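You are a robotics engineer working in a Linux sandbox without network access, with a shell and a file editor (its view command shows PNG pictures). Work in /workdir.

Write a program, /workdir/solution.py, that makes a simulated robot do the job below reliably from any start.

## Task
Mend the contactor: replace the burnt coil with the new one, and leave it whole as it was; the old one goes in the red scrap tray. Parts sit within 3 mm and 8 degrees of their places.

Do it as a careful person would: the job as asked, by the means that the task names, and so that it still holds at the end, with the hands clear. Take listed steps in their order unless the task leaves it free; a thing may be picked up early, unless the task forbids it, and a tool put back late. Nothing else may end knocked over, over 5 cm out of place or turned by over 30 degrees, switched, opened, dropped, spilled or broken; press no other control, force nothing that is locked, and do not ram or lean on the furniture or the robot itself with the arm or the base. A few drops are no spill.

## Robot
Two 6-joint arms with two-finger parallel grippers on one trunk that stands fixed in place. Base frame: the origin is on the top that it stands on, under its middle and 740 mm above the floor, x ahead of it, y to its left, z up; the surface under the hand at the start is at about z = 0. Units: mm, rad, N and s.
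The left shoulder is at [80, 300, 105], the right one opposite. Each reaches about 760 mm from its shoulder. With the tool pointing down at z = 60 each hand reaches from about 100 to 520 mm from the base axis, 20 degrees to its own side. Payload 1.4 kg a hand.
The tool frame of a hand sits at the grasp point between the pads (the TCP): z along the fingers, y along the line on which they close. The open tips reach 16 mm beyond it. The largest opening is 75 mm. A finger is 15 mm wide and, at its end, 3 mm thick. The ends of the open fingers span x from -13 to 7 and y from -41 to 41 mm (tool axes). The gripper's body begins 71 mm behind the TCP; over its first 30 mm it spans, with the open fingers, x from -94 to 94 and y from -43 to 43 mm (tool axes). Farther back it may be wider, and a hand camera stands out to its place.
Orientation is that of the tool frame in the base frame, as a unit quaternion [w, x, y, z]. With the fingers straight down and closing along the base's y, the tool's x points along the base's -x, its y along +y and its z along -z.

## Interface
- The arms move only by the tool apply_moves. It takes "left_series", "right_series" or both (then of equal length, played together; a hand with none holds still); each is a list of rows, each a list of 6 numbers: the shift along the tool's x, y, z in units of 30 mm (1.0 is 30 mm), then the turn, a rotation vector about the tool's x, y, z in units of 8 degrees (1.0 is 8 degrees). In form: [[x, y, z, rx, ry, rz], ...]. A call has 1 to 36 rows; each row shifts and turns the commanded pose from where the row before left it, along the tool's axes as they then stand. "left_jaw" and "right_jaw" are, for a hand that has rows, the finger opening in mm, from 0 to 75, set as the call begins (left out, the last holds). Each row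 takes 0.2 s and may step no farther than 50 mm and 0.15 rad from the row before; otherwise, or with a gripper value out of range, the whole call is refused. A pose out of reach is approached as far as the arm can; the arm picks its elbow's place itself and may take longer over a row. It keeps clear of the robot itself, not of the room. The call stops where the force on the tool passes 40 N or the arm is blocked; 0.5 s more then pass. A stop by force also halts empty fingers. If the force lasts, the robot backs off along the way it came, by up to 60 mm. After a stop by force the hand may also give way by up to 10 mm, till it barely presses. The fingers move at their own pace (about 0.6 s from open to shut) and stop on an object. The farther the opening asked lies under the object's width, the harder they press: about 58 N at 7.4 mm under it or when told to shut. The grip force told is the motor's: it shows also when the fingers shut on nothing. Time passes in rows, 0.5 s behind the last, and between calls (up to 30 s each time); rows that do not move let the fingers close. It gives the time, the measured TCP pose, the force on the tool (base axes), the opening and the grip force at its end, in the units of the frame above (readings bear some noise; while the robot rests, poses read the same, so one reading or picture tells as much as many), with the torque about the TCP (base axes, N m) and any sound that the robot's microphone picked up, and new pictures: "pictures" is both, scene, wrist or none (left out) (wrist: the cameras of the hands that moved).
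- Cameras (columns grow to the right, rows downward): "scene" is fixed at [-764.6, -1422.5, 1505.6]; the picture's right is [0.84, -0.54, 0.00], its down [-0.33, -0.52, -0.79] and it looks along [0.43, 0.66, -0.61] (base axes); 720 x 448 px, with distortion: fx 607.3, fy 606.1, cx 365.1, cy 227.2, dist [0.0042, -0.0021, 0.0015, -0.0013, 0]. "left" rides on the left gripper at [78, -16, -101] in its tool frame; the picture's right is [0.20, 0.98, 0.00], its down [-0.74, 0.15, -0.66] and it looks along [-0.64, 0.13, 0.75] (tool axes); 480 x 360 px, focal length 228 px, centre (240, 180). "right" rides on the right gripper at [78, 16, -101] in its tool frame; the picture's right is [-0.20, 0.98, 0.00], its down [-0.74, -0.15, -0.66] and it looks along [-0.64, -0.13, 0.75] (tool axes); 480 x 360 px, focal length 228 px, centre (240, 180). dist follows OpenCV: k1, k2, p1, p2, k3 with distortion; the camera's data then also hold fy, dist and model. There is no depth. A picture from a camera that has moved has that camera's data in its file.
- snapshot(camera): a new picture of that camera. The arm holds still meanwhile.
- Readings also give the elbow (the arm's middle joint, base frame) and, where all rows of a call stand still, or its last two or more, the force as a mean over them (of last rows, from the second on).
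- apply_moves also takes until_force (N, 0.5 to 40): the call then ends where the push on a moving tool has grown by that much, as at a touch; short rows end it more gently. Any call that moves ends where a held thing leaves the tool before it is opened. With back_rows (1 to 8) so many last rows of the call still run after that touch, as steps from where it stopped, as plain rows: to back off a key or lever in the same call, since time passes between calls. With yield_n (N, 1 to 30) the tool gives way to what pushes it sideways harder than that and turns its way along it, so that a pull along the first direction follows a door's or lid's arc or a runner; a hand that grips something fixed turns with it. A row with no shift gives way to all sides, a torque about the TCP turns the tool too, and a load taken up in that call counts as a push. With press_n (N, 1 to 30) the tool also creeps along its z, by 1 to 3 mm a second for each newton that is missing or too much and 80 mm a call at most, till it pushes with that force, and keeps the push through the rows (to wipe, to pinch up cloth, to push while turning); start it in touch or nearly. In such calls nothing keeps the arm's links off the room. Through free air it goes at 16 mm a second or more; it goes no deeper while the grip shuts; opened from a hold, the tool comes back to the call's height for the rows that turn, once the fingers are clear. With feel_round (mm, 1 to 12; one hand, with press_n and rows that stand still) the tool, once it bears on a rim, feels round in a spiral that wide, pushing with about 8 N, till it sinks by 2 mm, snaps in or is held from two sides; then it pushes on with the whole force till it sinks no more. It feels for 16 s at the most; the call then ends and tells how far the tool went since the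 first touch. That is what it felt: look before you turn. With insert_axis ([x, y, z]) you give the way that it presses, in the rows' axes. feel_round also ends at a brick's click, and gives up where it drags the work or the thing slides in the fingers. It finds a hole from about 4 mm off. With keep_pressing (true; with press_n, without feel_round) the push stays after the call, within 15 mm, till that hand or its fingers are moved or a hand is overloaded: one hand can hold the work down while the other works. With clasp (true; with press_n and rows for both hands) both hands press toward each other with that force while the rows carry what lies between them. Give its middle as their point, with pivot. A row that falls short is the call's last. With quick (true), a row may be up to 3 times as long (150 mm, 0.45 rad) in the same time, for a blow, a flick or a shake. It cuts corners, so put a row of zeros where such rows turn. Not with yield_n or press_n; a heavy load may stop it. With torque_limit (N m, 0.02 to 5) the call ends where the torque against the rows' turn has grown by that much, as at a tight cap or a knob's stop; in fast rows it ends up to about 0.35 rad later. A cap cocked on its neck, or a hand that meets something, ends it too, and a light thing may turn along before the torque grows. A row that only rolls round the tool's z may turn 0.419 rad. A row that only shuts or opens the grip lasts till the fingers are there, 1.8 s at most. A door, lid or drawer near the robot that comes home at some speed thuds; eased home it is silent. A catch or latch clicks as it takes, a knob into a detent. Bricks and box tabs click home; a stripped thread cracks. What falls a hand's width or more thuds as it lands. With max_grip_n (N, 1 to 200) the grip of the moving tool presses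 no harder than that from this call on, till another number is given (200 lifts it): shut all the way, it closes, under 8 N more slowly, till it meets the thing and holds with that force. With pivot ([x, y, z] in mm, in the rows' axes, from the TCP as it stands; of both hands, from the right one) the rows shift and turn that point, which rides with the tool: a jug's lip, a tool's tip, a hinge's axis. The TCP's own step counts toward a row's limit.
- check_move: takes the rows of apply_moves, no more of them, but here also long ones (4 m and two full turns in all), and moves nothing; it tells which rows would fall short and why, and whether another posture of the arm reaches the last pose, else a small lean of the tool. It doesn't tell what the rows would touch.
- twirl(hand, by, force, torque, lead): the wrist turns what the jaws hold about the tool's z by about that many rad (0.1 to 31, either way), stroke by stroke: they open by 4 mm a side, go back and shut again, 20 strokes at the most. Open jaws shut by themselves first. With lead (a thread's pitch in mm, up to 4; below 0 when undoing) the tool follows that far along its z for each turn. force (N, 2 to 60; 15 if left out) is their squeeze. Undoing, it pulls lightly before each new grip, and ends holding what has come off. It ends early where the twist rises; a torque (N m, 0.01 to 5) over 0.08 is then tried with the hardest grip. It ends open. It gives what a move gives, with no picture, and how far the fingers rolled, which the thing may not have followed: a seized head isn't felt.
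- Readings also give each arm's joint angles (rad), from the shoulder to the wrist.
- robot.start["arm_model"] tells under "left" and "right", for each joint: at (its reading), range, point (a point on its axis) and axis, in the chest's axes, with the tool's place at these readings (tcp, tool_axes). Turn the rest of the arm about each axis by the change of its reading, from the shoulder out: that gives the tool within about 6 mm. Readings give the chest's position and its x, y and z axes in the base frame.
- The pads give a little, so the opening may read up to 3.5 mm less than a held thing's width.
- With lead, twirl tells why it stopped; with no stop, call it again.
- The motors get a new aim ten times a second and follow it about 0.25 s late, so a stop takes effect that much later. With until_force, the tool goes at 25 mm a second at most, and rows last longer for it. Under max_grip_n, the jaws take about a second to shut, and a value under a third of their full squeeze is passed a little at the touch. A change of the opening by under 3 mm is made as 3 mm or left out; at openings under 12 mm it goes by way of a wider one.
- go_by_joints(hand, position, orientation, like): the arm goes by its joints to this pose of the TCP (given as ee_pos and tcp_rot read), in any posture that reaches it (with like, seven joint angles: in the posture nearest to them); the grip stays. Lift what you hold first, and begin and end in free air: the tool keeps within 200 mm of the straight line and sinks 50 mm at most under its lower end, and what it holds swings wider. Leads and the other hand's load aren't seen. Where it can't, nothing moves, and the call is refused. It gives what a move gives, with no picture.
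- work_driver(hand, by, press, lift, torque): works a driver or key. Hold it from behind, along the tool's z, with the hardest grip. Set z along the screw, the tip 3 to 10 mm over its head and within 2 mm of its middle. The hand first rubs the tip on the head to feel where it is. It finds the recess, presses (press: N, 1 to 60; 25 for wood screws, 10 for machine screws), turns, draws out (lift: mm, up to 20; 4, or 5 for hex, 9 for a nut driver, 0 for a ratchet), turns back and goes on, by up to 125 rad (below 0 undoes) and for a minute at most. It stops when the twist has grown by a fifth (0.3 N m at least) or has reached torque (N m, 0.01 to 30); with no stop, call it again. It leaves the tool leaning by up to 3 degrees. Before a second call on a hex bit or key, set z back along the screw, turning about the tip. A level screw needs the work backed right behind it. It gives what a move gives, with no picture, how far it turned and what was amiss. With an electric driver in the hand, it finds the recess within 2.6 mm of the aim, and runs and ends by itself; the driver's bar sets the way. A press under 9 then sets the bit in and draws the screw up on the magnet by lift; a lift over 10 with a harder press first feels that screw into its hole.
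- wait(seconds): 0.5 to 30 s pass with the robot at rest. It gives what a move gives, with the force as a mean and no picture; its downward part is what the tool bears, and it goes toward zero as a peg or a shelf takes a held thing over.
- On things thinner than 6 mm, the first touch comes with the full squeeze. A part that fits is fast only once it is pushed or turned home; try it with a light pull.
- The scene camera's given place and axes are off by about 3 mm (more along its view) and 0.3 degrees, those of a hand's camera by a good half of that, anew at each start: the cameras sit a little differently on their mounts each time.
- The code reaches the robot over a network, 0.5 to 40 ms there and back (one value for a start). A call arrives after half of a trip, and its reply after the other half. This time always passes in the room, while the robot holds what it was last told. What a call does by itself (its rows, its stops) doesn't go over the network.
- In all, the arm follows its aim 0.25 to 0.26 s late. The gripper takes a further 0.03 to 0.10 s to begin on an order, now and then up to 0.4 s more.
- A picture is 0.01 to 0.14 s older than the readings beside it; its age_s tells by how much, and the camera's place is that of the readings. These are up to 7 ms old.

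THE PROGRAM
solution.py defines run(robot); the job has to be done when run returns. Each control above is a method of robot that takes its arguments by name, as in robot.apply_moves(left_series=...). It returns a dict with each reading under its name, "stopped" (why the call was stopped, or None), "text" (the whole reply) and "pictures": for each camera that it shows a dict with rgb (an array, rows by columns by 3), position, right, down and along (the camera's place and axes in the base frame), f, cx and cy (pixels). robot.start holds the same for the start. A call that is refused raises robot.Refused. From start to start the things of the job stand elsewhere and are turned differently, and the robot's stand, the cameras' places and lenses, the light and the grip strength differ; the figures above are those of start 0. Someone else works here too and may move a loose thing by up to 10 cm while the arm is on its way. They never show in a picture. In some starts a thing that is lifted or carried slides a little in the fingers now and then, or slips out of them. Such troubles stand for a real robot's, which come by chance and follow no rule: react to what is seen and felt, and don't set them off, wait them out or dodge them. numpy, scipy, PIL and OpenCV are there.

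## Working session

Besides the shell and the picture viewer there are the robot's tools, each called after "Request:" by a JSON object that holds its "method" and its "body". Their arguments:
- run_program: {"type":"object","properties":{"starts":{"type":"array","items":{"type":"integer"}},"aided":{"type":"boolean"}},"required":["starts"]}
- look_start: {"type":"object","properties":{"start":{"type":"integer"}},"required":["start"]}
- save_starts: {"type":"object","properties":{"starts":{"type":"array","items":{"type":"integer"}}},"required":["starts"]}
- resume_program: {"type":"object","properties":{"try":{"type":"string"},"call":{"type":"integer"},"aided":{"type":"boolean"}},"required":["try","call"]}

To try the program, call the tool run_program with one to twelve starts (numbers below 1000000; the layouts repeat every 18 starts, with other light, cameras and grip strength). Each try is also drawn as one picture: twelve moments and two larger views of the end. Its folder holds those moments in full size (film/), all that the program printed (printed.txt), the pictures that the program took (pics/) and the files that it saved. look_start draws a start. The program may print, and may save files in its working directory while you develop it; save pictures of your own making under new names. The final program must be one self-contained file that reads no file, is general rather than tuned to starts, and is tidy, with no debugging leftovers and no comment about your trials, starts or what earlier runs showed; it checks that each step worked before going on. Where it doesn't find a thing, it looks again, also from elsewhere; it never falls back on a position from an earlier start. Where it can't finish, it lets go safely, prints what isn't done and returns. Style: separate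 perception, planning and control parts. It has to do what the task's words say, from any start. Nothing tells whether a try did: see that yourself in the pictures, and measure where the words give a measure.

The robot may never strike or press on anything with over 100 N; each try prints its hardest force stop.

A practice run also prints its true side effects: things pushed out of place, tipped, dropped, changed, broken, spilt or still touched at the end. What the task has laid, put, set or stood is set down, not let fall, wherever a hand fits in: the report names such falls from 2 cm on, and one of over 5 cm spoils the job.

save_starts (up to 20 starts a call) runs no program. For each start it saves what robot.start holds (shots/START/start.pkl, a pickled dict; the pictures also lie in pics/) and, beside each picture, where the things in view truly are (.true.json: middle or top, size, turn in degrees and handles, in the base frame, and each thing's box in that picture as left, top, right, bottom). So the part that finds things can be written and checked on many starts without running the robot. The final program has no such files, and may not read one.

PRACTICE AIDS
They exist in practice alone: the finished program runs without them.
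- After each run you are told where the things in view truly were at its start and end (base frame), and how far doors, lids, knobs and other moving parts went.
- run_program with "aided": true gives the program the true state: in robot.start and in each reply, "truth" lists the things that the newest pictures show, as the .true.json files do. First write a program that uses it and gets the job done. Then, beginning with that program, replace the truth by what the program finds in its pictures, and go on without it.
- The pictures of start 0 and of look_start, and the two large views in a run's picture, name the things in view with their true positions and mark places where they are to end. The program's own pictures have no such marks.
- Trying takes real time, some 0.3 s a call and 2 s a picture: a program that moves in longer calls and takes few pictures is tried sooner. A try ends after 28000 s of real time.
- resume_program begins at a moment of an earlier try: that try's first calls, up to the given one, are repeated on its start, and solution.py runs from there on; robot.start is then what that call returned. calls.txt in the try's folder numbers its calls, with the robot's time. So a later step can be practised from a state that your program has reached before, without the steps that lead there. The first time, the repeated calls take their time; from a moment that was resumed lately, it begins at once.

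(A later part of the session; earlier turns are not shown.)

```bash
cd /workdir; cat src/2_perception.py
```

```text
# =============================================================================
# Perception
# =============================================================================

def tone(rgb):
    """Colours as brightness and two hues, on a log scale where lighting only adds."""
    level = np.log(np.asarray(rgb, np.float32) + 15)
    red, green, blue = np.moveaxis(level, -1, 0)
    return np.stack([level.mean(-1), red - green, blue - green], -1)


def bell(values, mean, spread):
    """A normal density, but for a constant factor."""
    spread = np.asarray(spread, np.float32)
    return np.exp(-.5 * (((values - mean) / spread) ** 2).sum(-1)) / spread.prod()


TONES = tone([colour for colour, _, _ in MATERIALS.values()])
TONE_SPREADS = np.array([(light, hue, hue) for _, light, hue in MATERIALS.values()], np.float32)
GLARE = np.array([.45 if name in GLOSSY else .1 for name in MATERIALS], np.float32)[:, None, None]


class Match(namedtuple('Match', 'pose quality information support')):
    """Where a model fits, the share of its edges that the picture shows there, the inverse
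    covariance of a twist about its centre, and the number of edge points that were used."""

    def proof(self):
        """The quality, which counts the less the fewer points bear it out."""
        return self.quality * self.support / (self.support + 30)


def reported_camera(picture):
    return pose_from_axes([picture[k] for k in ('right', 'down', 'along')], picture['position'])


def scatter(turn, shift, axes=np.eye(3)):
    """The covariance of a twist with these spreads about and along some axes."""
    frame = np.kron(np.eye(2), axes)
    spread = np.r_[np.broadcast_to(turn, 3), np.broadcast_to(shift, 3)]
    return frame @ np.diag(spread ** 2.) @ frame.T


def about(centre):
    """The matrix that restates a twist about the origin as one about a centre."""
    return np.block([[np.eye(3), np.zeros((3, 3))], [np.cross(centre, np.eye(3)), np.eye(3)]])


def entries(eye, rays, body):
    """For each solid of a body and each ray: at how many ray lengths it enters, or inf."""
    eye = apply(inv(body.pose), eye).astype(np.float32)
    planes = body.shape.planes.transpose(1, 0, 2)
    height = np.float32(body.slack) - planes[..., :3] @ eye - planes[..., 3]
    slope = planes[..., :3] @ (rays @ body.pose[:3, :3]).astype(np.float32).T
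    reach = height[..., None] / np.where(np.abs(slope) < 1e-9, np.float32(1e-9), slope)
    enter = np.where(slope < 0, reach, 0).max(0)
    leave = np.where(slope >= 0, reach, np.inf).min(0)
    return np.where(enter < leave, enter, np.inf)


def cast(eye, rays, bodies):
    """Depth and material of what rays meet of some bodies: inf and the bench if nothing."""
    depths = np.vstack([np.full(len(rays), np.inf)]
                       + [entries(eye, rays, body._replace(slack=0)) for body in bodies])
    materials = np.concatenate([[BENCH]] + [body.shape.materials for body in bodies])
    return depths.min(0), materials[depths.argmin(0)]


class View:
    """A picture, the pose of its camera, and the robot's parts that may block it."""

    def __init__(self, picture, camera, blockers, doubt=np.zeros((6, 6))):
        self.camera, self.eye, self.blockers = camera, camera[:3, 3], blockers
        self.doubt = doubt      # covariance of the camera's pose, as a twist about the origin
        self.anchored = False   # whether that pose has been corrected by this very picture
        self.focal = np.array([picture['f'], picture.get('fy', picture['f'])])
        self.middle = np.array([picture['cx'], picture['cy']]) - .5
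        self.size = np.array(picture['rgb'].shape[1::-1])
        image = np.asarray(picture['rgb'], np.float32)
        if picture.get('dist') is not None:
            lens = np.r_[np.c_[np.diag(self.focal), self.middle], [[0, 0, 1]]]
            image = cv2.undistort(image, lens, np.array(picture['dist'], float))
        self.image = cv2.GaussianBlur(image, (0, 0), .6)

    def doubt_at(self, point):
        """How far off a thing at a point may seem, for the camera's pose not being known."""
        return about(point) @ self.doubt @ about(point).T

    def project(self, points):
        """Pixels and depths of points."""
        local = (points - self.eye) @ self.camera[:3, :3]
        pixels = local[..., :2] / np.maximum(local[..., 2:], 1) * self.focal + self.middle
        return pixels, local[..., 2]

    def scale_at(self, point):
        """Pixels per mm at a point."""
        return self.focal[0] / max(self.project(point)[1], 90)

    def rays(self, pixels):
        plane = (pixels - self.middle) / self.focal
        return np.c_[plane, np.ones(len(plane))] @ self.camera[:3, :3].T

    def inside(self, pixels):
        return ((pixels > 2) & (pixels < self.size - 3)).all(-1)

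    def colours(self, pixels):
        where = pixels.astype(np.float32)
        return cv2.remap(self.image, where[..., 0], where[..., 1], cv2.INTER_CUBIC,
                         borderMode=cv2.BORDER_REPLICATE).clip(0)

    def sees(self, points, others):
        """Which points lie in the picture with nothing in front of them."""
        pixels, depth = self.project(points)
        seen = (depth > 20) & self.inside(pixels)
        for body in [*others, *self.blockers]:
            seen[seen] = (entries(self.eye, points[seen] - self.eye, body) >= 1).all(0)
        return seen

    def paint(self, rate):
        """A picture of values that are worked out from the rays of every fourth pixel."""
        pixels = np.mgrid[2:self.size[0]:4, 2:self.size[1]:4].T
        values = np.float32(rate(self.rays(pixels.reshape(-1, 2)))).T.reshape(*pixels.shape[:2], -1)
        return cv2.resize(values, tuple(self.size), interpolation=cv2.INTER_NEAREST)

    def blocked(self, others):
        """A mask of the pixels that the robot or some other bodies cover."""
        return self.paint(lambda rays: sum(np.isfinite(entries(self.eye, rays, body)).any(0)
                                           for body in [*others, *self.blockers])) > 0

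    def edginess(self, pixels, normals):
        """How sure it is that edges with some normals run through some pixels, or next to them."""
        slopes = np.stack(np.gradient(self.image, axis=(1, 0)), -1)
        ways, whole = np.float32(polygon(0, 0, 1, 16)[:8]).T, (slopes ** 2).sum((2, 3))[..., None]
        sure = ((slopes @ ways) ** 2).sum(2) ** 3 / (whole + 1) ** 2 / (whole + 100)
        column, row = np.moveaxis(np.clip(pixels + .5, 0, self.size - 1).astype(int), -1, 0)
        way = np.abs(normals @ ways).argmax(1)
        return cv2.GaussianBlur(sure, (0, 0), 1.6)[row, column, way] * self.inside(pixels)

    def lighting(self):
        """The picture's brightness and colour cast, told by how the bench looks in it."""
        pixels = np.mgrid[2:self.size[0]:4, 2:self.size[1]:4].T.reshape(-1, 2)
        rays = self.rays(pixels)
        ground = self.eye + rays * self.eye[2] / np.maximum(-rays[:, 2:], 1e-3)
        near = (np.abs(ground[:, :2] - (250, 0)) < (300, 500)).all(1)
        tones = tone(self.image[pixels[near, 1], pixels[near, 0]]) - TONES[BENCH]
        tint = np.zeros(3)
        for spread in ((.5, .08, .1), (.4, .05, .07), (.3, .04, .05)):
            weight = np.exp(-.5 * (((tones - tint) / spread) ** 2).sum(1))
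            tint = weight @ tones / (weight.sum() + 10)
        return tint.astype(np.float32)

    @cached_property
    def odds(self):
        """Per material and pixel, the log odds that the pixel shows that material."""
        tones = tone(self.image) - self.lighting()
        tones[self.image.min(2) > 240, 1:] = 0
        density = np.array([bell(tones, mean, spread) for mean, spread in zip(TONES, TONE_SPREADS)])
        for name, colour in SHEENS:
            density[list(MATERIALS).index(name)] += .4 * bell(tones, tone(colour), (.2, .11, .15))
        return np.log((1 - GLARE) * density / (.5 * density[BENCH] + 3) + GLARE).clip(max=2.5)


def edge_points(view, shape, frame, others):
    """Points on a model's visible edges, with normals, weights and the materials beside them."""
    ends = apply(frame, shape.edges)
    span = np.linalg.norm(np.diff(view.project(ends)[0], axis=1)[:, 0], axis=1)
    counts = np.clip(np.round((span - 1.5) / 2.5), 0, 150).astype(int)
    edge = np.repeat(np.arange(len(ends)), counts)
    rank = np.arange(len(edge)) - np.repeat(np.cumsum(counts) - counts, counts)
    along = ends[edge, 1] - ends[edge, 0]
    points = ends[edge, 0] + along * ((rank + .8) / (counts[edge] + .6))[:, None]
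    seen = view.sees(points, [Body(shape, frame, -.25), *others])
    points, along, edge = points[seen], along[seen], edge[seen]
    pixels = view.project(points)[0]
    tangents = view.project(points + .01 * along)[0] - pixels
    normals = tangents[:, ::-1] * (-1, 1) / np.linalg.norm(tangents, axis=1, keepdims=True)

    # Edges that run side by side in the picture blur together, and those that coincide count once.
    pairs = cKDTree(pixels).query_pairs(2.8, output_type='ndarray')
    i, j = np.r_[pairs, pairs[:, ::-1]].T
    gap = np.abs(((pixels[i] - pixels[j]) * normals[i]).sum(1))
    near = (edge[i] != edge[j]) & (np.abs((normals[i] * normals[j]).sum(1)) > .9) & (gap < 2.2)
    weights = 1 / (1 + np.bincount(i[near], minlength=len(points)) / 2)
    weights[i[near & (gap > .4)]] /= 2

    beside = np.r_[pixels - 1.3 * normals, pixels + 1.3 * normals]
    sides = cast(view.eye, view.rays(beside), [Body(shape, frame), *others, *view.blockers])[1]
    return points, normals, weights, sides.reshape(2, -1)


def edge_evidence(view, pixels, normals, sides, reach):
    """Offsets along the normals at which the picture has an edge, and how well each one fits."""
    steps = np.arange(-reach - 2, reach + 2.01, .5)
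    across = pixels[:, None] + steps[:, None] * normals[:, None]
    tangents = (normals[:, ::-1] * (1, -1))[:, None]
    profile = sum(view.colours(across + k * tangents) for k in (-1.2, 0, 1.2)) / 3
    slope = np.linalg.norm(profile[:, 4:-2] - profile[:, 2:-4], axis=2)
    before, peak, after = slope[:, :-2], slope[:, 1:-1], slope[:, 2:]
    bend = np.minimum(before - 2 * peak + after, -1e-6)
    offsets = steps[4:-4] + np.clip(.25 * (before - after) / bend, -.3, .3)
    strength = ((peak >= after) & (peak > before)) * peak ** 2 / (peak ** 2 + 64)

    tones = tone(profile)
    jump = tones[:, 7:-1] - tones[:, 1:-7]
    expected = (TONES[sides[1]] - TONES[sides[0]])[:, None]
    spread = np.hypot(*TONE_SPREADS[sides])[:, None] * (1, .8, .8) + .15 * np.abs(expected)
    jump, expected = jump / spread, expected / spread
    scale = np.clip((jump * expected).sum(2) / ((expected ** 2).sum(2) + 1e-6), .6, 1.2)
    likeness = np.exp(-.5 * ((jump - scale[..., None] * expected) ** 2).sum(2))
    unknown_ground = np.where((sides == BENCH).any(0), .2, .05)[:, None]
    return offsets, strength * np.minimum(1, unknown_ground + 1.5 * likeness)


def fit(view, shape, guess, doubt, others=(), reaches=(4, 2.5, 1.5), twist=np.zeros(6)):
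    """Pull a model from a guess, known with some doubt, onto the picture's edges."""
    centre, prior = apply(guess, shape.centre), inv(doubt)
    for reach in reaches:
        frame = twisted(guess, twist, centre)
        points, normals, weights, sides = edge_points(view, shape, frame, others)
        if len(points) < 10:
            return Match(guess, 0., np.zeros((6, 6)), 0.)
        model, pixels = apply(inv(frame), points), view.project(points)[0]
        offsets, evidence = edge_evidence(view, pixels, normals, sides, reach)
        for blur in reach * np.array([.5, .45, .4, .3, .25, .25]):
            points = apply(twisted(guess, twist, centre), model)
            moved, depth = view.project(points)
            misses = offsets - ((moved - pixels) * normals).sum(1, keepdims=True)
            votes = evidence * np.exp(-.5 * (misses / blur) ** 2)
            best = np.arange(len(points)), votes.argmax(1)
            trust = weights * votes[best] * evidence[best] / (votes.sum(1) + .15)
            trust /= (2.5 * blur) ** 2
            slope = np.c_[normals * view.focal, -(normals * (moved - view.middle)).sum(1)]
            slope = slope / depth[:, None] @ view.camera[:3, :3].T
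            jacobian = np.c_[np.cross(points - centre - twist[3:], slope), slope]
            information = jacobian.T @ (jacobian * trust[:, None])
            step = np.linalg.solve(information + prior,
                                   jacobian.T @ (trust * misses[best]) - prior @ twist)
            twist = np.r_[rotvec(rot(step[:3]) @ rot(twist[:3])), twist[3:] + step[3:]]
    shown = (evidence * np.exp(-.5 * (misses / .7) ** 2)).max(1)
    return Match(twisted(guess, twist, centre), weights @ shown / weights.sum(),
                 information, weights.sum())


def track(view, shape, guess, doubt, others=(), tries=8):
    """Fit a model from its guessed pose and from some poses round it, and keep the best."""
    twists = np.random.default_rng(0).multivariate_normal(np.zeros(6), doubt, tries)
    matches = [fit(view, shape, guess, doubt, others, twist=twist)
               for twist in [np.zeros(6), *twists]]
    centre = apply(guess, shape.centre)

    def merit(match):
        twist = twist_between(guess, match.pose, centre)
        return match.quality - .004 * twist @ np.linalg.solve(doubt, twist)

    return max(matches, key=merit)


def fit_jointly(views, shape, guess, doubt, others):
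    """Fit a model to one view after the other, each of which adds to what is known of its pose.

    The last view has to bear the others out, unless it shows too little."""
    matches = []
    for view in views:
        centre = apply(guess, shape.centre)
        seeming = doubt + view.doubt_at(centre)
        longest = max(6, shape.size * view.scale_at(centre) / 13)
        reaches = [reach for reach in (14, 9, 6, 4, 2.5, 1.5) if reach <= longest]
        match = fit(view, shape, guess, seeming, others, reaches)
        twist = doubt @ np.linalg.solve(seeming, twist_between(guess, match.pose, centre))
        noise = 2 * inv(match.information + inv(scatter(10, 3000)))
        guess, doubt = twisted(guess, twist, centre), doubt - doubt @ inv(seeming + noise) @ doubt
        matches.append(match)
    support = np.array([match.support for match in matches])
    quality = support @ [match.quality for match in matches] / (support.sum() + 1e-6)
    if support[-1] > 60:
        quality = min(quality, 2 * matches[-1].quality)
    return matches[-1]._replace(quality=quality, support=support.sum())


SIGHTS = Rotation.random(600, 0).as_matrix()   # frames whose z are directions from all round


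@lru_cache
def aspects(shape):
    """For each of the sights, points with their materials: 120 on a shape, and 40 just round it."""
    cells, found = np.argwhere(np.ones((26, 26))), []
    for sight in SIGHTS:
        outline = (shape.corners - shape.centre) @ sight[:, :2]
        spots = outline.min(0) + (cells / cells.max() * 1.2 - .1) * np.ptp(outline, axis=0)
< truncated lines 291-505 >
...yhow between the pads, if the picture has edges where its own would then be."""
    down = apply(inv(tool), backed(tool, -1)[:3, 3])
    straight = [tool @ pose(rot([0, turn, 0]), slide * down) @ held
                for turn, slide in product((-.3, -.15, 0, .15, .3), range(0, 28, 3))]
    turn, x, z = lattice((-20, -24, -6), (20, 24, 36), 2).T
    anyhow = tool @ pose(rot(np.outer(turn, (0, .02, 0))), np.c_[x, 0 * x, z]) @ held
    halfway = tool @ upright(z=15) @ held
    points, normals, weights = (values[::3] for values in edge_points(view, shape, halfway, ())[:3])
    pixels = view.project(apply(anyhow @ inv(halfway), points))[0]
    return [*straight, *anyhow[(view.edginess(pixels, normals) @ weights).argsort()[-20:]]]


class Calibration:
    """A Kalman filter for the contactor's place and the errors of the joints and cameras.

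    The contactor is fixed to the bench, so each picture of it tells where that camera is."""

    CONTACTOR = slice(0, 3)
    CAMERA = {'scene': slice(3, 9), 'left': slice(9, 15), 'right': slice(15, 21)}
    ARM = {'left': slice(21, 27), 'right': slice(27, 33)}

    def __init__(self):
        mount, arm = [.004] * 3 + [1.5] * 3, [.022, .012, .016, .025, .03, .045]
        spreads = [.2, 30, 30] + [.006] * 3 + [4] * 3 + 2 * mount + 2 * arm
        self.state, self.covariance = np.zeros(33), np.diag(np.square(spreads))

    @property
    def contactor(self):
        yaw, x, y = self.state[self.CONTACTOR]
        return upright(x, y, 0, yaw)

    def put_contactor(self, frame):
        self.state[self.CONTACTOR] = heading(frame), *frame[:2, 3]

    def joint_errors(self, side):
        return self.state[self.ARM[side]]

    def loosen(self, side, travel):
        """Play and sag change the joints' errors, the more the farther they have turned."""
        index = np.r_[self.ARM[side]]
        self.covariance[index, index] += (.001 + .003 * np.minimum(travel / .1, 1)) ** 2

    def camera(self, name, nominal, arm=None):
        """A camera's true pose, and the twist about the origin that each unknown gives it."""
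        effect, frame = np.zeros((6, 33)), nominal
        if arm is not None:
            tool, points, axes = arm
            effect[:, self.ARM[name]] = np.c_[axes, np.cross(points, axes)].T
            frame = tool @ nominal
        effect[:, self.CAMERA[name]] = about(-frame[:3, 3]) @ np.kron(np.eye(2), frame[:3, :3])
        return frame @ twisted(np.eye(4), self.state[self.CAMERA[name]], np.zeros(3)), effect

    def seeming(self, effect, centre):
        """The twist about a centre by which each unknown seems to move the contactor."""
        jacobian = -about(centre) @ effect
        jacobian[2:5, self.CONTACTOR] += np.eye(3)
        return jacobian

    def update(self, jacobian, twist, match):
        """Take in that the contactor was seen off its place. Tells whether that is believable."""
        noise = inv(match.information + inv(scatter(1, 300))) * 1.3 / match.quality ** 3
        noise += scatter(.0008, .12)
        expected = jacobian @ self.covariance @ jacobian.T + noise
        if twist @ np.linalg.solve(expected, twist) > 300 * match.quality ** 3 + match.support / 20:
            return False
        gain = self.covariance @ jacobian.T @ inv(expected)
        self.state += gain @ twist
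        self.covariance -= gain @ expected @ gain.T
        return True


class World:
    """What is where, as far as the pictures have shown.

    A part is seated in the contactor, loose at a known pose, lost since some pose, or in a hand."""

    def __init__(self):
        self.calibration = Calibration()
        self.contactor_found = False
        self.seated = ('burnt coil', *MENDED[1:])
        self.loose, self.lost = {}, {}
        self.tumbled = set()   # things that were lost sight of, and may lie any way up since
        self.shunned = []      # places on the bench that turned out not to be free

    def seat(self, name):
        return raised(self.calibration.contactor, PARTS[name].seat)

    def pose(self, name):
        return self.seat(name) if name in self.seated else self.loose[name]

    def forget(self, name):
        self.seated = tuple(part for part in self.seated if part != name)
        self.loose.pop(name, None)
        self.lost.pop(name, None)

    def lose(self, name, last):
        self.forget(name)
        self.lost[name] = last
        self.tumbled |= {name} & set(PARTS)

    def put(self, name, frame):
        """Note a loose thing's pose. A part looks the same turned half round: the nearer way counts."""
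        last = self.loose.get(name, self.lost.get(name, frame))
        self.forget(name)
        self.loose[name] = max(frame @ turns((0, 180) if name in PARTS else (0,)),
                               key=lambda way: np.sum(way[:3, :3] * last[:3, :3]))

    def contactor(self, but=None):
        seated = tuple(part for part in self.seated if part != but)
        return Body(contactor_shape(seated), self.calibration.contactor, .8)

    def body(self, name):
        if name == 'contactor':
            return self.contactor()
        return Body(SHAPES[name], self.loose[name], 8 if name == 'leaflet' else 2)

    def bodies(self, *but):
        """All known things, but for the named ones."""
        bodies = [self.body(name) for name in self.loose if name not in but]
        if self.contactor_found and 'contactor' not in but:
            bodies.append(self.contactor(*set(but) & set(self.seated)))
        return bodies

    def holders(self):
        """The known things that a part may be in or on."""
        return ['contactor'] + ['scrap tray'] * ('scrap tray' in self.loose)

    def place_of(self, name, frame=None):
        """What a part is in, over or against: the 'contactor', the 'scrap tray' or the 'bench'."""
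        points = apply(self.pose(name) if frame is None else frame,
                       lattice(SHAPES[name].low, SHAPES[name].high, 15))
        for place in self.holders():
            shape, frame, _ = self.body(place)
            if (np.abs(apply(inv(frame), points)[:, :2]) < shape.high[:2] + 3).all(1).any():
                return place
        return 'bench'

    def astray(self, name):
        """Whether a loose part lies anyhow, rather than standing upright on the bare bench."""
        return name in PARTS and name in self.loose and (
            slant(self.loose[name]) > .12 or self.loose[name][2, 3] > 12
            or self.place_of(name) != 'bench')

    def over_seat(self, name):
        """Whether a part is upright in its seat, or right over it."""
        local = inv(self.seat(name)) @ self.pose(name)
        return abs(local[0, 0]) > .99 and local[2, 2] > .99 and np.abs(local[:2, 3]).max() < 4

    def in_tray(self, name):
        if name not in self.loose or 'scrap tray' not in self.loose:
            return False
        local = inv(self.loose['scrap tray']) @ self.loose[name]
        return bool((np.abs(apply(local, SHAPES[name].centre)) < (62, 47, 34)).all())


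class Eyes:
    """Takes pictures and keeps the world up to date with them."""

    def __init__(self, robot, world, hands):
        self.robot, self.world, self.hands = robot, world, hands
        self.calibration = world.calibration
        self.witnesses = {}   # for a part that has fallen, the last views of it where it lies now

    def picture(self, name):
        return self.robot.snapshot(camera=name)['pictures'][name]

    def view(self, name, picture=None):
        """A camera's view, its pose corrected by the contactor wherever that shows."""
        picture = picture or self.picture(name)
        view, effect = self._view(name, picture)
        if self.world.contactor_found and self._calibrate(view, effect):
            view, _ = self._view(name, picture)
            view.anchored = True
        return view

    def _view(self, name, picture):
        own = self.hands.get(name)
        if own is None:
            camera, effect = self.calibration.camera(name, reported_camera(picture))
        else:
            camera, effect = self.calibration.camera(name, own.mount, own.arm.chain(own.joints))
        blockers = [Body(MAST), Body(FEET, slack=-3)]
        for hand in self.hands.values():
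            blockers += hand.bodies(2)[1:] if hand is own else hand.bodies(4)
        view = View(picture, camera, blockers, effect @ self.calibration.covariance @ effect.T)
        return view, effect

    def _calibrate(self, view, effect):
        body, others = self.world.contactor(), self.world.bodies('contactor')
        centre = apply(body.pose, body.shape.centre)
        jacobian = self.calibration.seeming(effect, centre)
        doubt = jacobian @ self.calibration.covariance @ jacobian.T + scatter(.003, .7)
        match = recognise(view, body.shape, body.pose, 2 * doubt, others)
        return (match.quality > .48 and match.support > 50 and self.calibration.update(
            jacobian, twist_between(body.pose, match.pose, centre), match))

    # ---- finding things. Each method tells whether the thing shows, and notes where it is.

    def find_contactor(self, views):
        search = Search(views, self.world.contactor().shape, self.world.bodies())
        score, match = search.locate(strewn((270, 0), 380, swing=np.pi / 2))
        if score > .4 and match.quality > .45:
            self.calibration.put_contactor(match.pose)
            self.world.contactor_found = True
        return self.world.contactor_found

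    def find_leaflet(self, views):
        score, match = Search(views, SHAPES['leaflet'], ()).locate(strewn((480, 0), 330, swing=1.1))
        if score > .5 and match.quality > .4:
            self.world.loose['leaflet'] = match.pose
        return 'leaflet' in self.world.loose

    def _accept(self, name, sighting, least):
        if sighting.merit > least and sighting.match.quality > .3:
            self.world.put(name, sighting.match.pose)
            return True
        return False

    def find_standing(self, name, views, middle, *radii, least=2.4):
        """Look within some distances of a point for a thing that stands on the bench."""
        search, known = Search(views, SHAPES[name], self.world.bodies(name)), self.world.loose.get(name)
        found = [search.locate(strewn(middle, radius), known=known) for radius in radii]
        return self._accept(name, max(found, key=lambda sighting: sighting.merit), least)

    def find_fallen(self, name, views, middle, radius, least=3.4):
        """Look round a point for a part that may lie any way up, also on or in other things."""
        world, shape, hints = self.world, SHAPES[name], []
        if np.linalg.norm((world.seat(name)[:3, 3] - middle)[:2]) < radius + 10:
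            hints = [raised(world.seat(name), height) for height in (0, 7, 14, 25)]
        stances = [stance for stance in shape.stances if stance[2, :2].sum() >= 0]
        leaflet = [world.body(thing) for thing in {'leaflet'} & set(world.loose)]
        ground = [body._replace(slack=0) for body in world.bodies(name, 'leaflet')]
        search, seeds = Search(views, shape, leaflet, ground), strewn(middle, radius, np.array(stances))
        if not self._accept(name, search.locate(seeds, hints, world.loose.get(name)), least):
            return False
        self.witnesses[name] = views[-2:]
        return True

    def find_again(self, name, view):
        """Look for a loose thing where it was, and as far round as it may have been moved."""
        middle = apply(self.world.loose[name], SHAPES[name].centre)
        if name not in self.world.tumbled and not self.world.astray(name):
            return self.find_standing(name, [view], middle, 25, 160, least=3)
        earlier = self.witnesses.pop(name, [])
        return (earlier and self.find_fallen(name, [*earlier, view], middle, 20)
                or self.find_fallen(name, [view], middle, 20, 2.8))

    # ---- close looks

    def refine(self, name, view):
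        """Correct the pose of a part that has only just been seen. Tells whether it is still there."""
        known = self.world.loose[name]
        turn = .04 if self.world.astray(name) else (.006, .006, .04)
        doubt = scatter(turn, 2.5) + view.doubt_at(known[:3, 3]) / 4
        match = track(view, SHAPES[name], known, doubt, self.world.bodies(name))
        if match.quality > .35 and match.support > 50:
            self.world.put(name, match.pose)
        return match.quality > .15 or match.support < 80

    def sits(self, name, view):
        """Whether a part shows in its seat. A picture tells least along the line of sight."""
        seat, shape = self.world.seat(name), SHAPES[name]
        match = track(view, shape, seat, scatter(.03, 2), self.world.bodies(name))
        centre = apply(seat, shape.centre)
        turn, shift = np.split(twist_between(seat, match.pose, centre), 2)
        sight = (centre - view.eye) / np.linalg.norm(centre - view.eye)
        return (match.quality > .3 and np.linalg.norm(turn) < .1
                and np.linalg.norm(shift - .5 * (shift @ sight) * sight) < 3.3)

    def stem_shows(self, view):
        """Whether the contact carrier's orange stem shows through the window of the seated cover."""
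        window = apply(self.world.seat('cover'), lattice((-10, -10, 88), (10, 10, 88), 1))
        _, red, blue = (tone(view.colours(view.project(window[None])[0])) - view.lighting()).T
        return (red - blue > .45).mean() > .08

    def measure_held(self, hand, view):
        """Update where the held part is in the fingers. Tells whether it shows there."""
        shape, tool, others = SHAPES[hand.load], hand.pose, self.world.bodies()
        firm = scatter((.008, .012, .008), (1.2, 1.2, 1), tool[:3, :3])
        loose = scatter((.012, .05, .012), (2.5, 1.5, 2.5), tool[:3, :3])
        view.blockers = [body for body in view.blockers if body.shape is not shape]
        match = track(view, shape, tool @ hand.gripped_at, firm, others, 4)
        slides = [track(view, shape, hand.held_pose, loose, others)]
        if slides[0].quality < .5:
            slides += [fit(view, shape, frame, loose, others) for frame in slid_poses(view, shape, tool, hand.load_pose)]
        slid = max(slides, key=lambda m: m.quality)
        if slid.quality > max(match.quality + .1, .28):
            match, hand.gripped_at = slid, inv(tool) @ slid.pose
        if match.quality > .28:
            hand.load_pose = inv(tool) @ match.pose
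        view.blockers.append(Body(shape, hand.held_pose, 3))
        return match.quality > .28

    def bare(self, view, name, frame):
        """Whether the bench is bare where a part is to stand and round it, as far as that shows."""
        shape = SHAPES[name]
        points = apply(frame, lattice(shape.low - 15, shape.high + 15, 7)) * (1, 1, 0)
        pixels = view.project(points[view.sees(points, self.world.bodies())])[0]
        column, row = pixels.round().astype(int).T
        return (view.odds[BENCH, row, column] < -1.8).sum() < .12 * len(pixels) + 20
```

```bash
cd /workdir; sed -n 283,510p src/2_perception.py
```

```text
@lru_cache
def aspects(shape):
    """For each of the sights, points with their materials: 120 on a shape, and 40 just round it."""
    cells, found = np.argwhere(np.ones((26, 26))), []
    for sight in SIGHTS:
        outline = (shape.corners - shape.centre) @ sight[:, :2]
        spots = outline.min(0) + (cells / cells.max() * 1.2 - .1) * np.ptp(outline, axis=0)
        eye = shape.centre + 3000 * sight[:, 2]
        rays = shape.centre + spots @ sight[:, :2].T - eye
        depth, materials = cast(eye, rays, [Body(shape)])
        hit = np.isfinite(depth)
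        gap, nearest = cKDTree(cells[hit]).query(cells)
        materials[~hit] = np.bincount(materials[hit]).argmax()
        chosen = [np.flatnonzero(mask)[np.linspace(0, mask.sum() - 1, count).astype(int)]
                  for mask, count in ((hit, 120), ((gap > 1.1) & (gap < 3), 40))]
        found.append(np.c_[eye + rays * depth[hit][nearest, None], materials][np.r_[*chosen]])
    return np.float32(found)[..., :3], np.int16(found)[..., 3]


class ColourMatcher:
    """Rates poses of a model by the colours that one view has there.

    Other bodies are masked out, but for the ground: those on which the thing may lie."""

    def __init__(self, view, shape, others, ground):
        self.view, self.shape = view, shape
        depth, behind = view.paint(lambda rays: cast(view.eye, rays, ground)).transpose(2, 0, 1)
        explained = np.take_along_axis(view.odds, behind.astype(int)[None], 0).clip(0)
        odds = (view.odds - explained * (behind != BENCH)) * ~view.blocked(others)
        self.odds, self.depth = np.pad(odds, ((0, 0), (1, 1), (1, 1))), np.pad(depth, 1)

    def rate(self, frames):
        """The mean log odds of the model's colours at some poses, less those just round it."""
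        if len(frames) > 2000:
            return np.concatenate([self.rate(half) for half in np.array_split(frames, 2)])
        towards = (self.view.eye - apply(frames, self.shape.centre[None])) @ frames[:, :3, :3]
        sight = (towards[:, 0] @ SIGHTS[:, :, 2].T).argmax(1)
        points, materials = (values[sight] for values in aspects(self.shape))
        pixels, depth = self.view.project(apply(frames, points))
        column, row = np.moveaxis(np.clip(pixels + 1.5, 0, self.view.size + 1).astype(int), 2, 0)
        odds = self.odds[materials, row, column] * (depth > 1) * (depth < self.depth[row, column] + 5)
        return odds[:, :120].mean(1) - odds[:, 120:].clip(0).mean(1) / 2


class Terrain:
    """The heights of the bench and of some bodies on it."""

    def __init__(self, bodies):
        self.heights = np.zeros((1200, 1200), np.float32)
        solids = [apply(body.pose, solid) for body in bodies for solid in body.shape.solids]
        for solid in sorted(solids, key=lambda solid: solid[:, 2].max()):
            cv2.fillConvexPoly(self.heights, cv2.convexHull(self._cells(solid)), solid[:, 2].max())

    @staticmethod
    def _cells(points):
        return (points[..., :2] / 1.5 + 600.5).clip(0, 1199).astype(np.int32)

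    def settle(self, shape, frames):
        """The poses in which a shape comes to rest if it is lowered from some poses and let tip."""
        if len(frames) > 2000:
            return np.concatenate([self.settle(shape, half) for half in np.array_split(frames, 2)])
        turns, middles = frames[:, :3, :3].copy(), apply(frames, shape.mass_centre[None])
        todo = np.arange(len(frames))
        for step in (0, .25, .2, .2, .15, .1, .07, .05, .03, .02, .01, .005, 0):
            arms = (shape.skin - shape.mass_centre) @ turns[todo].transpose(0, 2, 1)
            column, row = np.moveaxis(self._cells(middles[todo] + arms), 2, 0)
            needs = self.heights[row, column] - arms[..., 2]
            level, give = needs.max(1, keepdims=True), 6 * step + .03
            load = np.exp((needs - level) / give)[..., None]
            load, arms = load / load.sum(1, keepdims=True), arms[..., :2]
            prop = (load * arms).sum(1, keepdims=True)
            stiffness = (load * (arms - prop)).transpose(0, 2, 1) @ (arms - prop) / give
            lean = np.linalg.solve(stiffness + np.eye(2), prop.transpose(0, 2, 1))[..., 0]
            lean *= np.minimum(1, step / (np.linalg.norm(lean, axis=1, keepdims=True) + 1e-9))
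            turns[todo] = rot(np.c_[lean[:, 1], -lean[:, 0], 0 * level]) @ turns[todo]
            moved, middles[todo, :, 2] = np.abs(middles[todo, :, 2] - level)[:, 0], level
            todo = todo if len(todo) < len(frames) or step else todo[moved > .5]
            if not len(todo):
                break
        return pose(turns, middles[:, 0] - turns @ shape.mass_centre)


def grid(step, reach):
    """Level shifts on a square grid, up to so many steps each way."""
    line = np.arange(-reach, reach + 1) * step
    return np.array([(x, y, 0) for x in line for y in line])


def turns(degrees):
    """Upright poses over the origin, at some headings."""
    return upright(yaw=np.radians(degrees))


def strewn(middle, radius, stances=np.eye(4)[None], yaw=0, swing=np.pi):
    """Some stances, strewn all over a disc, at headings that lie within a swing of a yaw."""
    count = int(np.clip(radius ** 2 / 5, 300 + 300 * swing, 12000) * np.sqrt(len(stances)))
    area, bearing, turn = np.random.default_rng(0).random((3, count))
    x, y = radius * np.sqrt(area) * [np.cos(2 * np.pi * bearing), np.sin(2 * np.pi * bearing)]
    places = upright(middle[0] + x, middle[1] + y, 0, yaw + swing * (2 * turn - 1))
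    return places @ np.resize(stances, places.shape)


class Sighting(namedtuple('Sighting', 'score match')):
    """A place where a model fits, with the scores of its colours and of its edges."""

    @property
    def merit(self):
        return min(self.score, 2.5) + 6 * self.match.proof()


class Search:
    """Looks for a model in some views: first by its colours, then by its edges.

    If a ground is given, the thing may lie anyhow on those bodies or on the bench."""

    # How a thing may be off a pose that it was tried in: the spreads of its turn and of its shift.
    ON_THE_BENCH = scatter((.006, .006, .12), (12, 12, 1.5))
    PERCHED = scatter((.1, .1, .12), (6, 6, 4))

    def __init__(self, views, shape, others, ground=()):
        self.views, self.shape, self.bodies = views, shape, [*others, *ground]
        self.matchers = [ColourMatcher(view, shape, others, ground) for view in views]
        self.terrain = Terrain(ground) if ground else None
        self.step, self.swing = min(shape.size / 12, 15), 15 / shape.size   # of a small variation
        self.random = np.random.default_rng(0)

    def _rate(self, frames):
        return sum(matcher.rate(frames) for matcher in self.matchers)

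    def _settle(self, frames):
        return self.terrain.settle(self.shape, frames) if self.terrain else frames

    def _shaken(self, frames, count, spread):
        """Variants of each of some poses. The first variant is the pose itself."""
        x, y, yaw = spread * self.random.normal(size=(3, count, 1)) * (np.arange(count) > 0)[:, None]
        middles = apply(frames, self.shape.centre[None])[:, 0].T
        places = upright(middles[0] + self.step * x, middles[1] + self.step * y, 0, self.swing * yaw)
        return self._settle((places @ upright(*-middles[:2]) @ frames).reshape(-1, 4, 4))

    def _leaders(self, frames, count):
        """The best of some poses: no two alike, and not all in one place."""
        scores, chosen = self._rate(frames), []
        middles, axes = apply(frames, self.shape.centre[None])[:, 0], frames[:, :3, :3]
        for _ in range(count):
            best = scores.argmax()
            apart, agree = np.linalg.norm(middles - middles[best], axis=1), (axes * axes[best]).sum(1)
            scores[apart < self.shape.size] -= .5 / count
            scores[(apart < 2.4 * self.step) & (agree[:, 2] > .9)
                   & (np.abs(agree[:, 0]) > np.cos(2 * self.swing))] = -np.inf
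            chosen.append(frames[best])
        return np.array(chosen)

    def breed(self, seeds, count):
        """The poses in which the colours fit best, bred from some seeds."""
        frames = self._leaders(self._settle(seeds), 3 * count)
        for spread in (1, .6, .3):
            trials = self._shaken(frames, 30, spread)
            best = self._rate(trials).reshape(30, -1).argmax(0)
            frames = trials.reshape(30, -1, 4, 4)[best, np.arange(len(frames))]
        return self._leaders(frames, count)

    def _sightings(self, score, frame):
        """A lying thing is fitted to all views jointly; for a standing one, any view will do."""
        flat = any(np.abs((frame - stance)[2] * (15, 15, 15, 1)).max() < .7
                   for stance in self.shape.stances) if self.terrain else True
        doubt = self.ON_THE_BENCH if flat else self.PERCHED
        matches = [fit_jointly(views, self.shape, frame, doubt, self.bodies)
                   for views in ([self.views] if self.terrain else [[view] for view in self.views])]
        if len(self.views) == 1:
            score = self._rate(matches[0].pose[None])[0]
        return [Sighting(score, match) for match in matches]

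    def locate(self, seeds, hints=(), known=None):
        """The best sighting. Hints are poses that are tried as they are, and so is the known pose,
        whose side up, place and heading get the benefit of the doubt."""
        def merit(sighting):
            frame = sighting.match.pose
            if known is None or not lie_alike(known, frame):
                return sighting.merit
            unmoved = np.linalg.norm((frame - known)[:2, 3]) < 13 and abs(frame[:3, 0] @ known[:3, 0]) > .97
            return sighting.merit + .4 + .5 * unmoved

        frames = np.array([*self.breed(seeds, 14 if self.terrain else 7), *hints,
                           *([] if known is None else [known])])
        found = [Sighting(-9, Match(np.eye(4), 0, None, 0))]
        for score, frame in zip(self._rate(frames), frames):
            found += self._sightings(score, frame) if score > -.5 else []
        best = max(found, key=merit)
        if best.merit > 0:
            for frame in self._shaken(best.match.pose @ turns((0, 180)), 5, 1):
                found += self._sightings(best.score, frame if self.terrain else levelled(frame))
        return max(found, key=merit)


def recognise(view, shape, guess, doubt, others):
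    """Fit a standing model from a guess. Unless that is sure, search all round for a better fit."""
    centre, wide = apply(guess, shape.centre), doubt + scatter(.02, 8)
    best = track(view, shape, guess, doubt, others, 2)
    blur = np.sqrt(np.trace(doubt[3:, 3:])) * view.scale_at(centre)
    if best.quality > .7 and blur < 5:
        return best

    def merit(match):
        twist = twist_between(guess, match.pose, centre)
        near, far = (twist @ np.linalg.solve(spread, twist) for spread in (doubt, wide))
        return (match.quality - .4) * match.support - min(near, 8) - far

    seeds = strewn(centre, 45, yaw=heading(guess), swing=.1)
    for start in [guess, *Search([view], shape, others).breed(seeds, 4)]:
        best = max(best, fit(view, shape, start, wide, others, (10, 7, 4, 2.5, 1.5)), key=merit)
    for _ in range(4):
        last = best
        for shift in np.r_[5 * np.eye(3), -5 * np.eye(3), [(12, 0, 0), (-12, 0, 0)]]:
            best = max(best, fit(view, shape, last.pose @ upright(*shift), wide, others), key=merit)
        if best.quality < last.quality + .02:
            break
    return best


def slid_poses(view, shape, tool, held):
    """Poses into which a part may have slid from its pose in a tool's frame: straight down, or
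    anyhow between the pads, if the picture has edges where its own would then be."""
    down = apply(inv(tool), backed(tool, -1)[:3, 3])
    straight = [tool @ pose(rot([0, turn, 0]), slide * down) @ held
                for turn, slide in product((-.3, -.15, 0, .15, .3), range(0, 28, 3))]
    turn, x, z = lattice((-20, -24, -6), (20, 24, 36), 2).T
    anyhow = tool @ pose(rot(np.outer(turn, (0, .02, 0))), np.c_[x, 0 * x, z]) @ held
```

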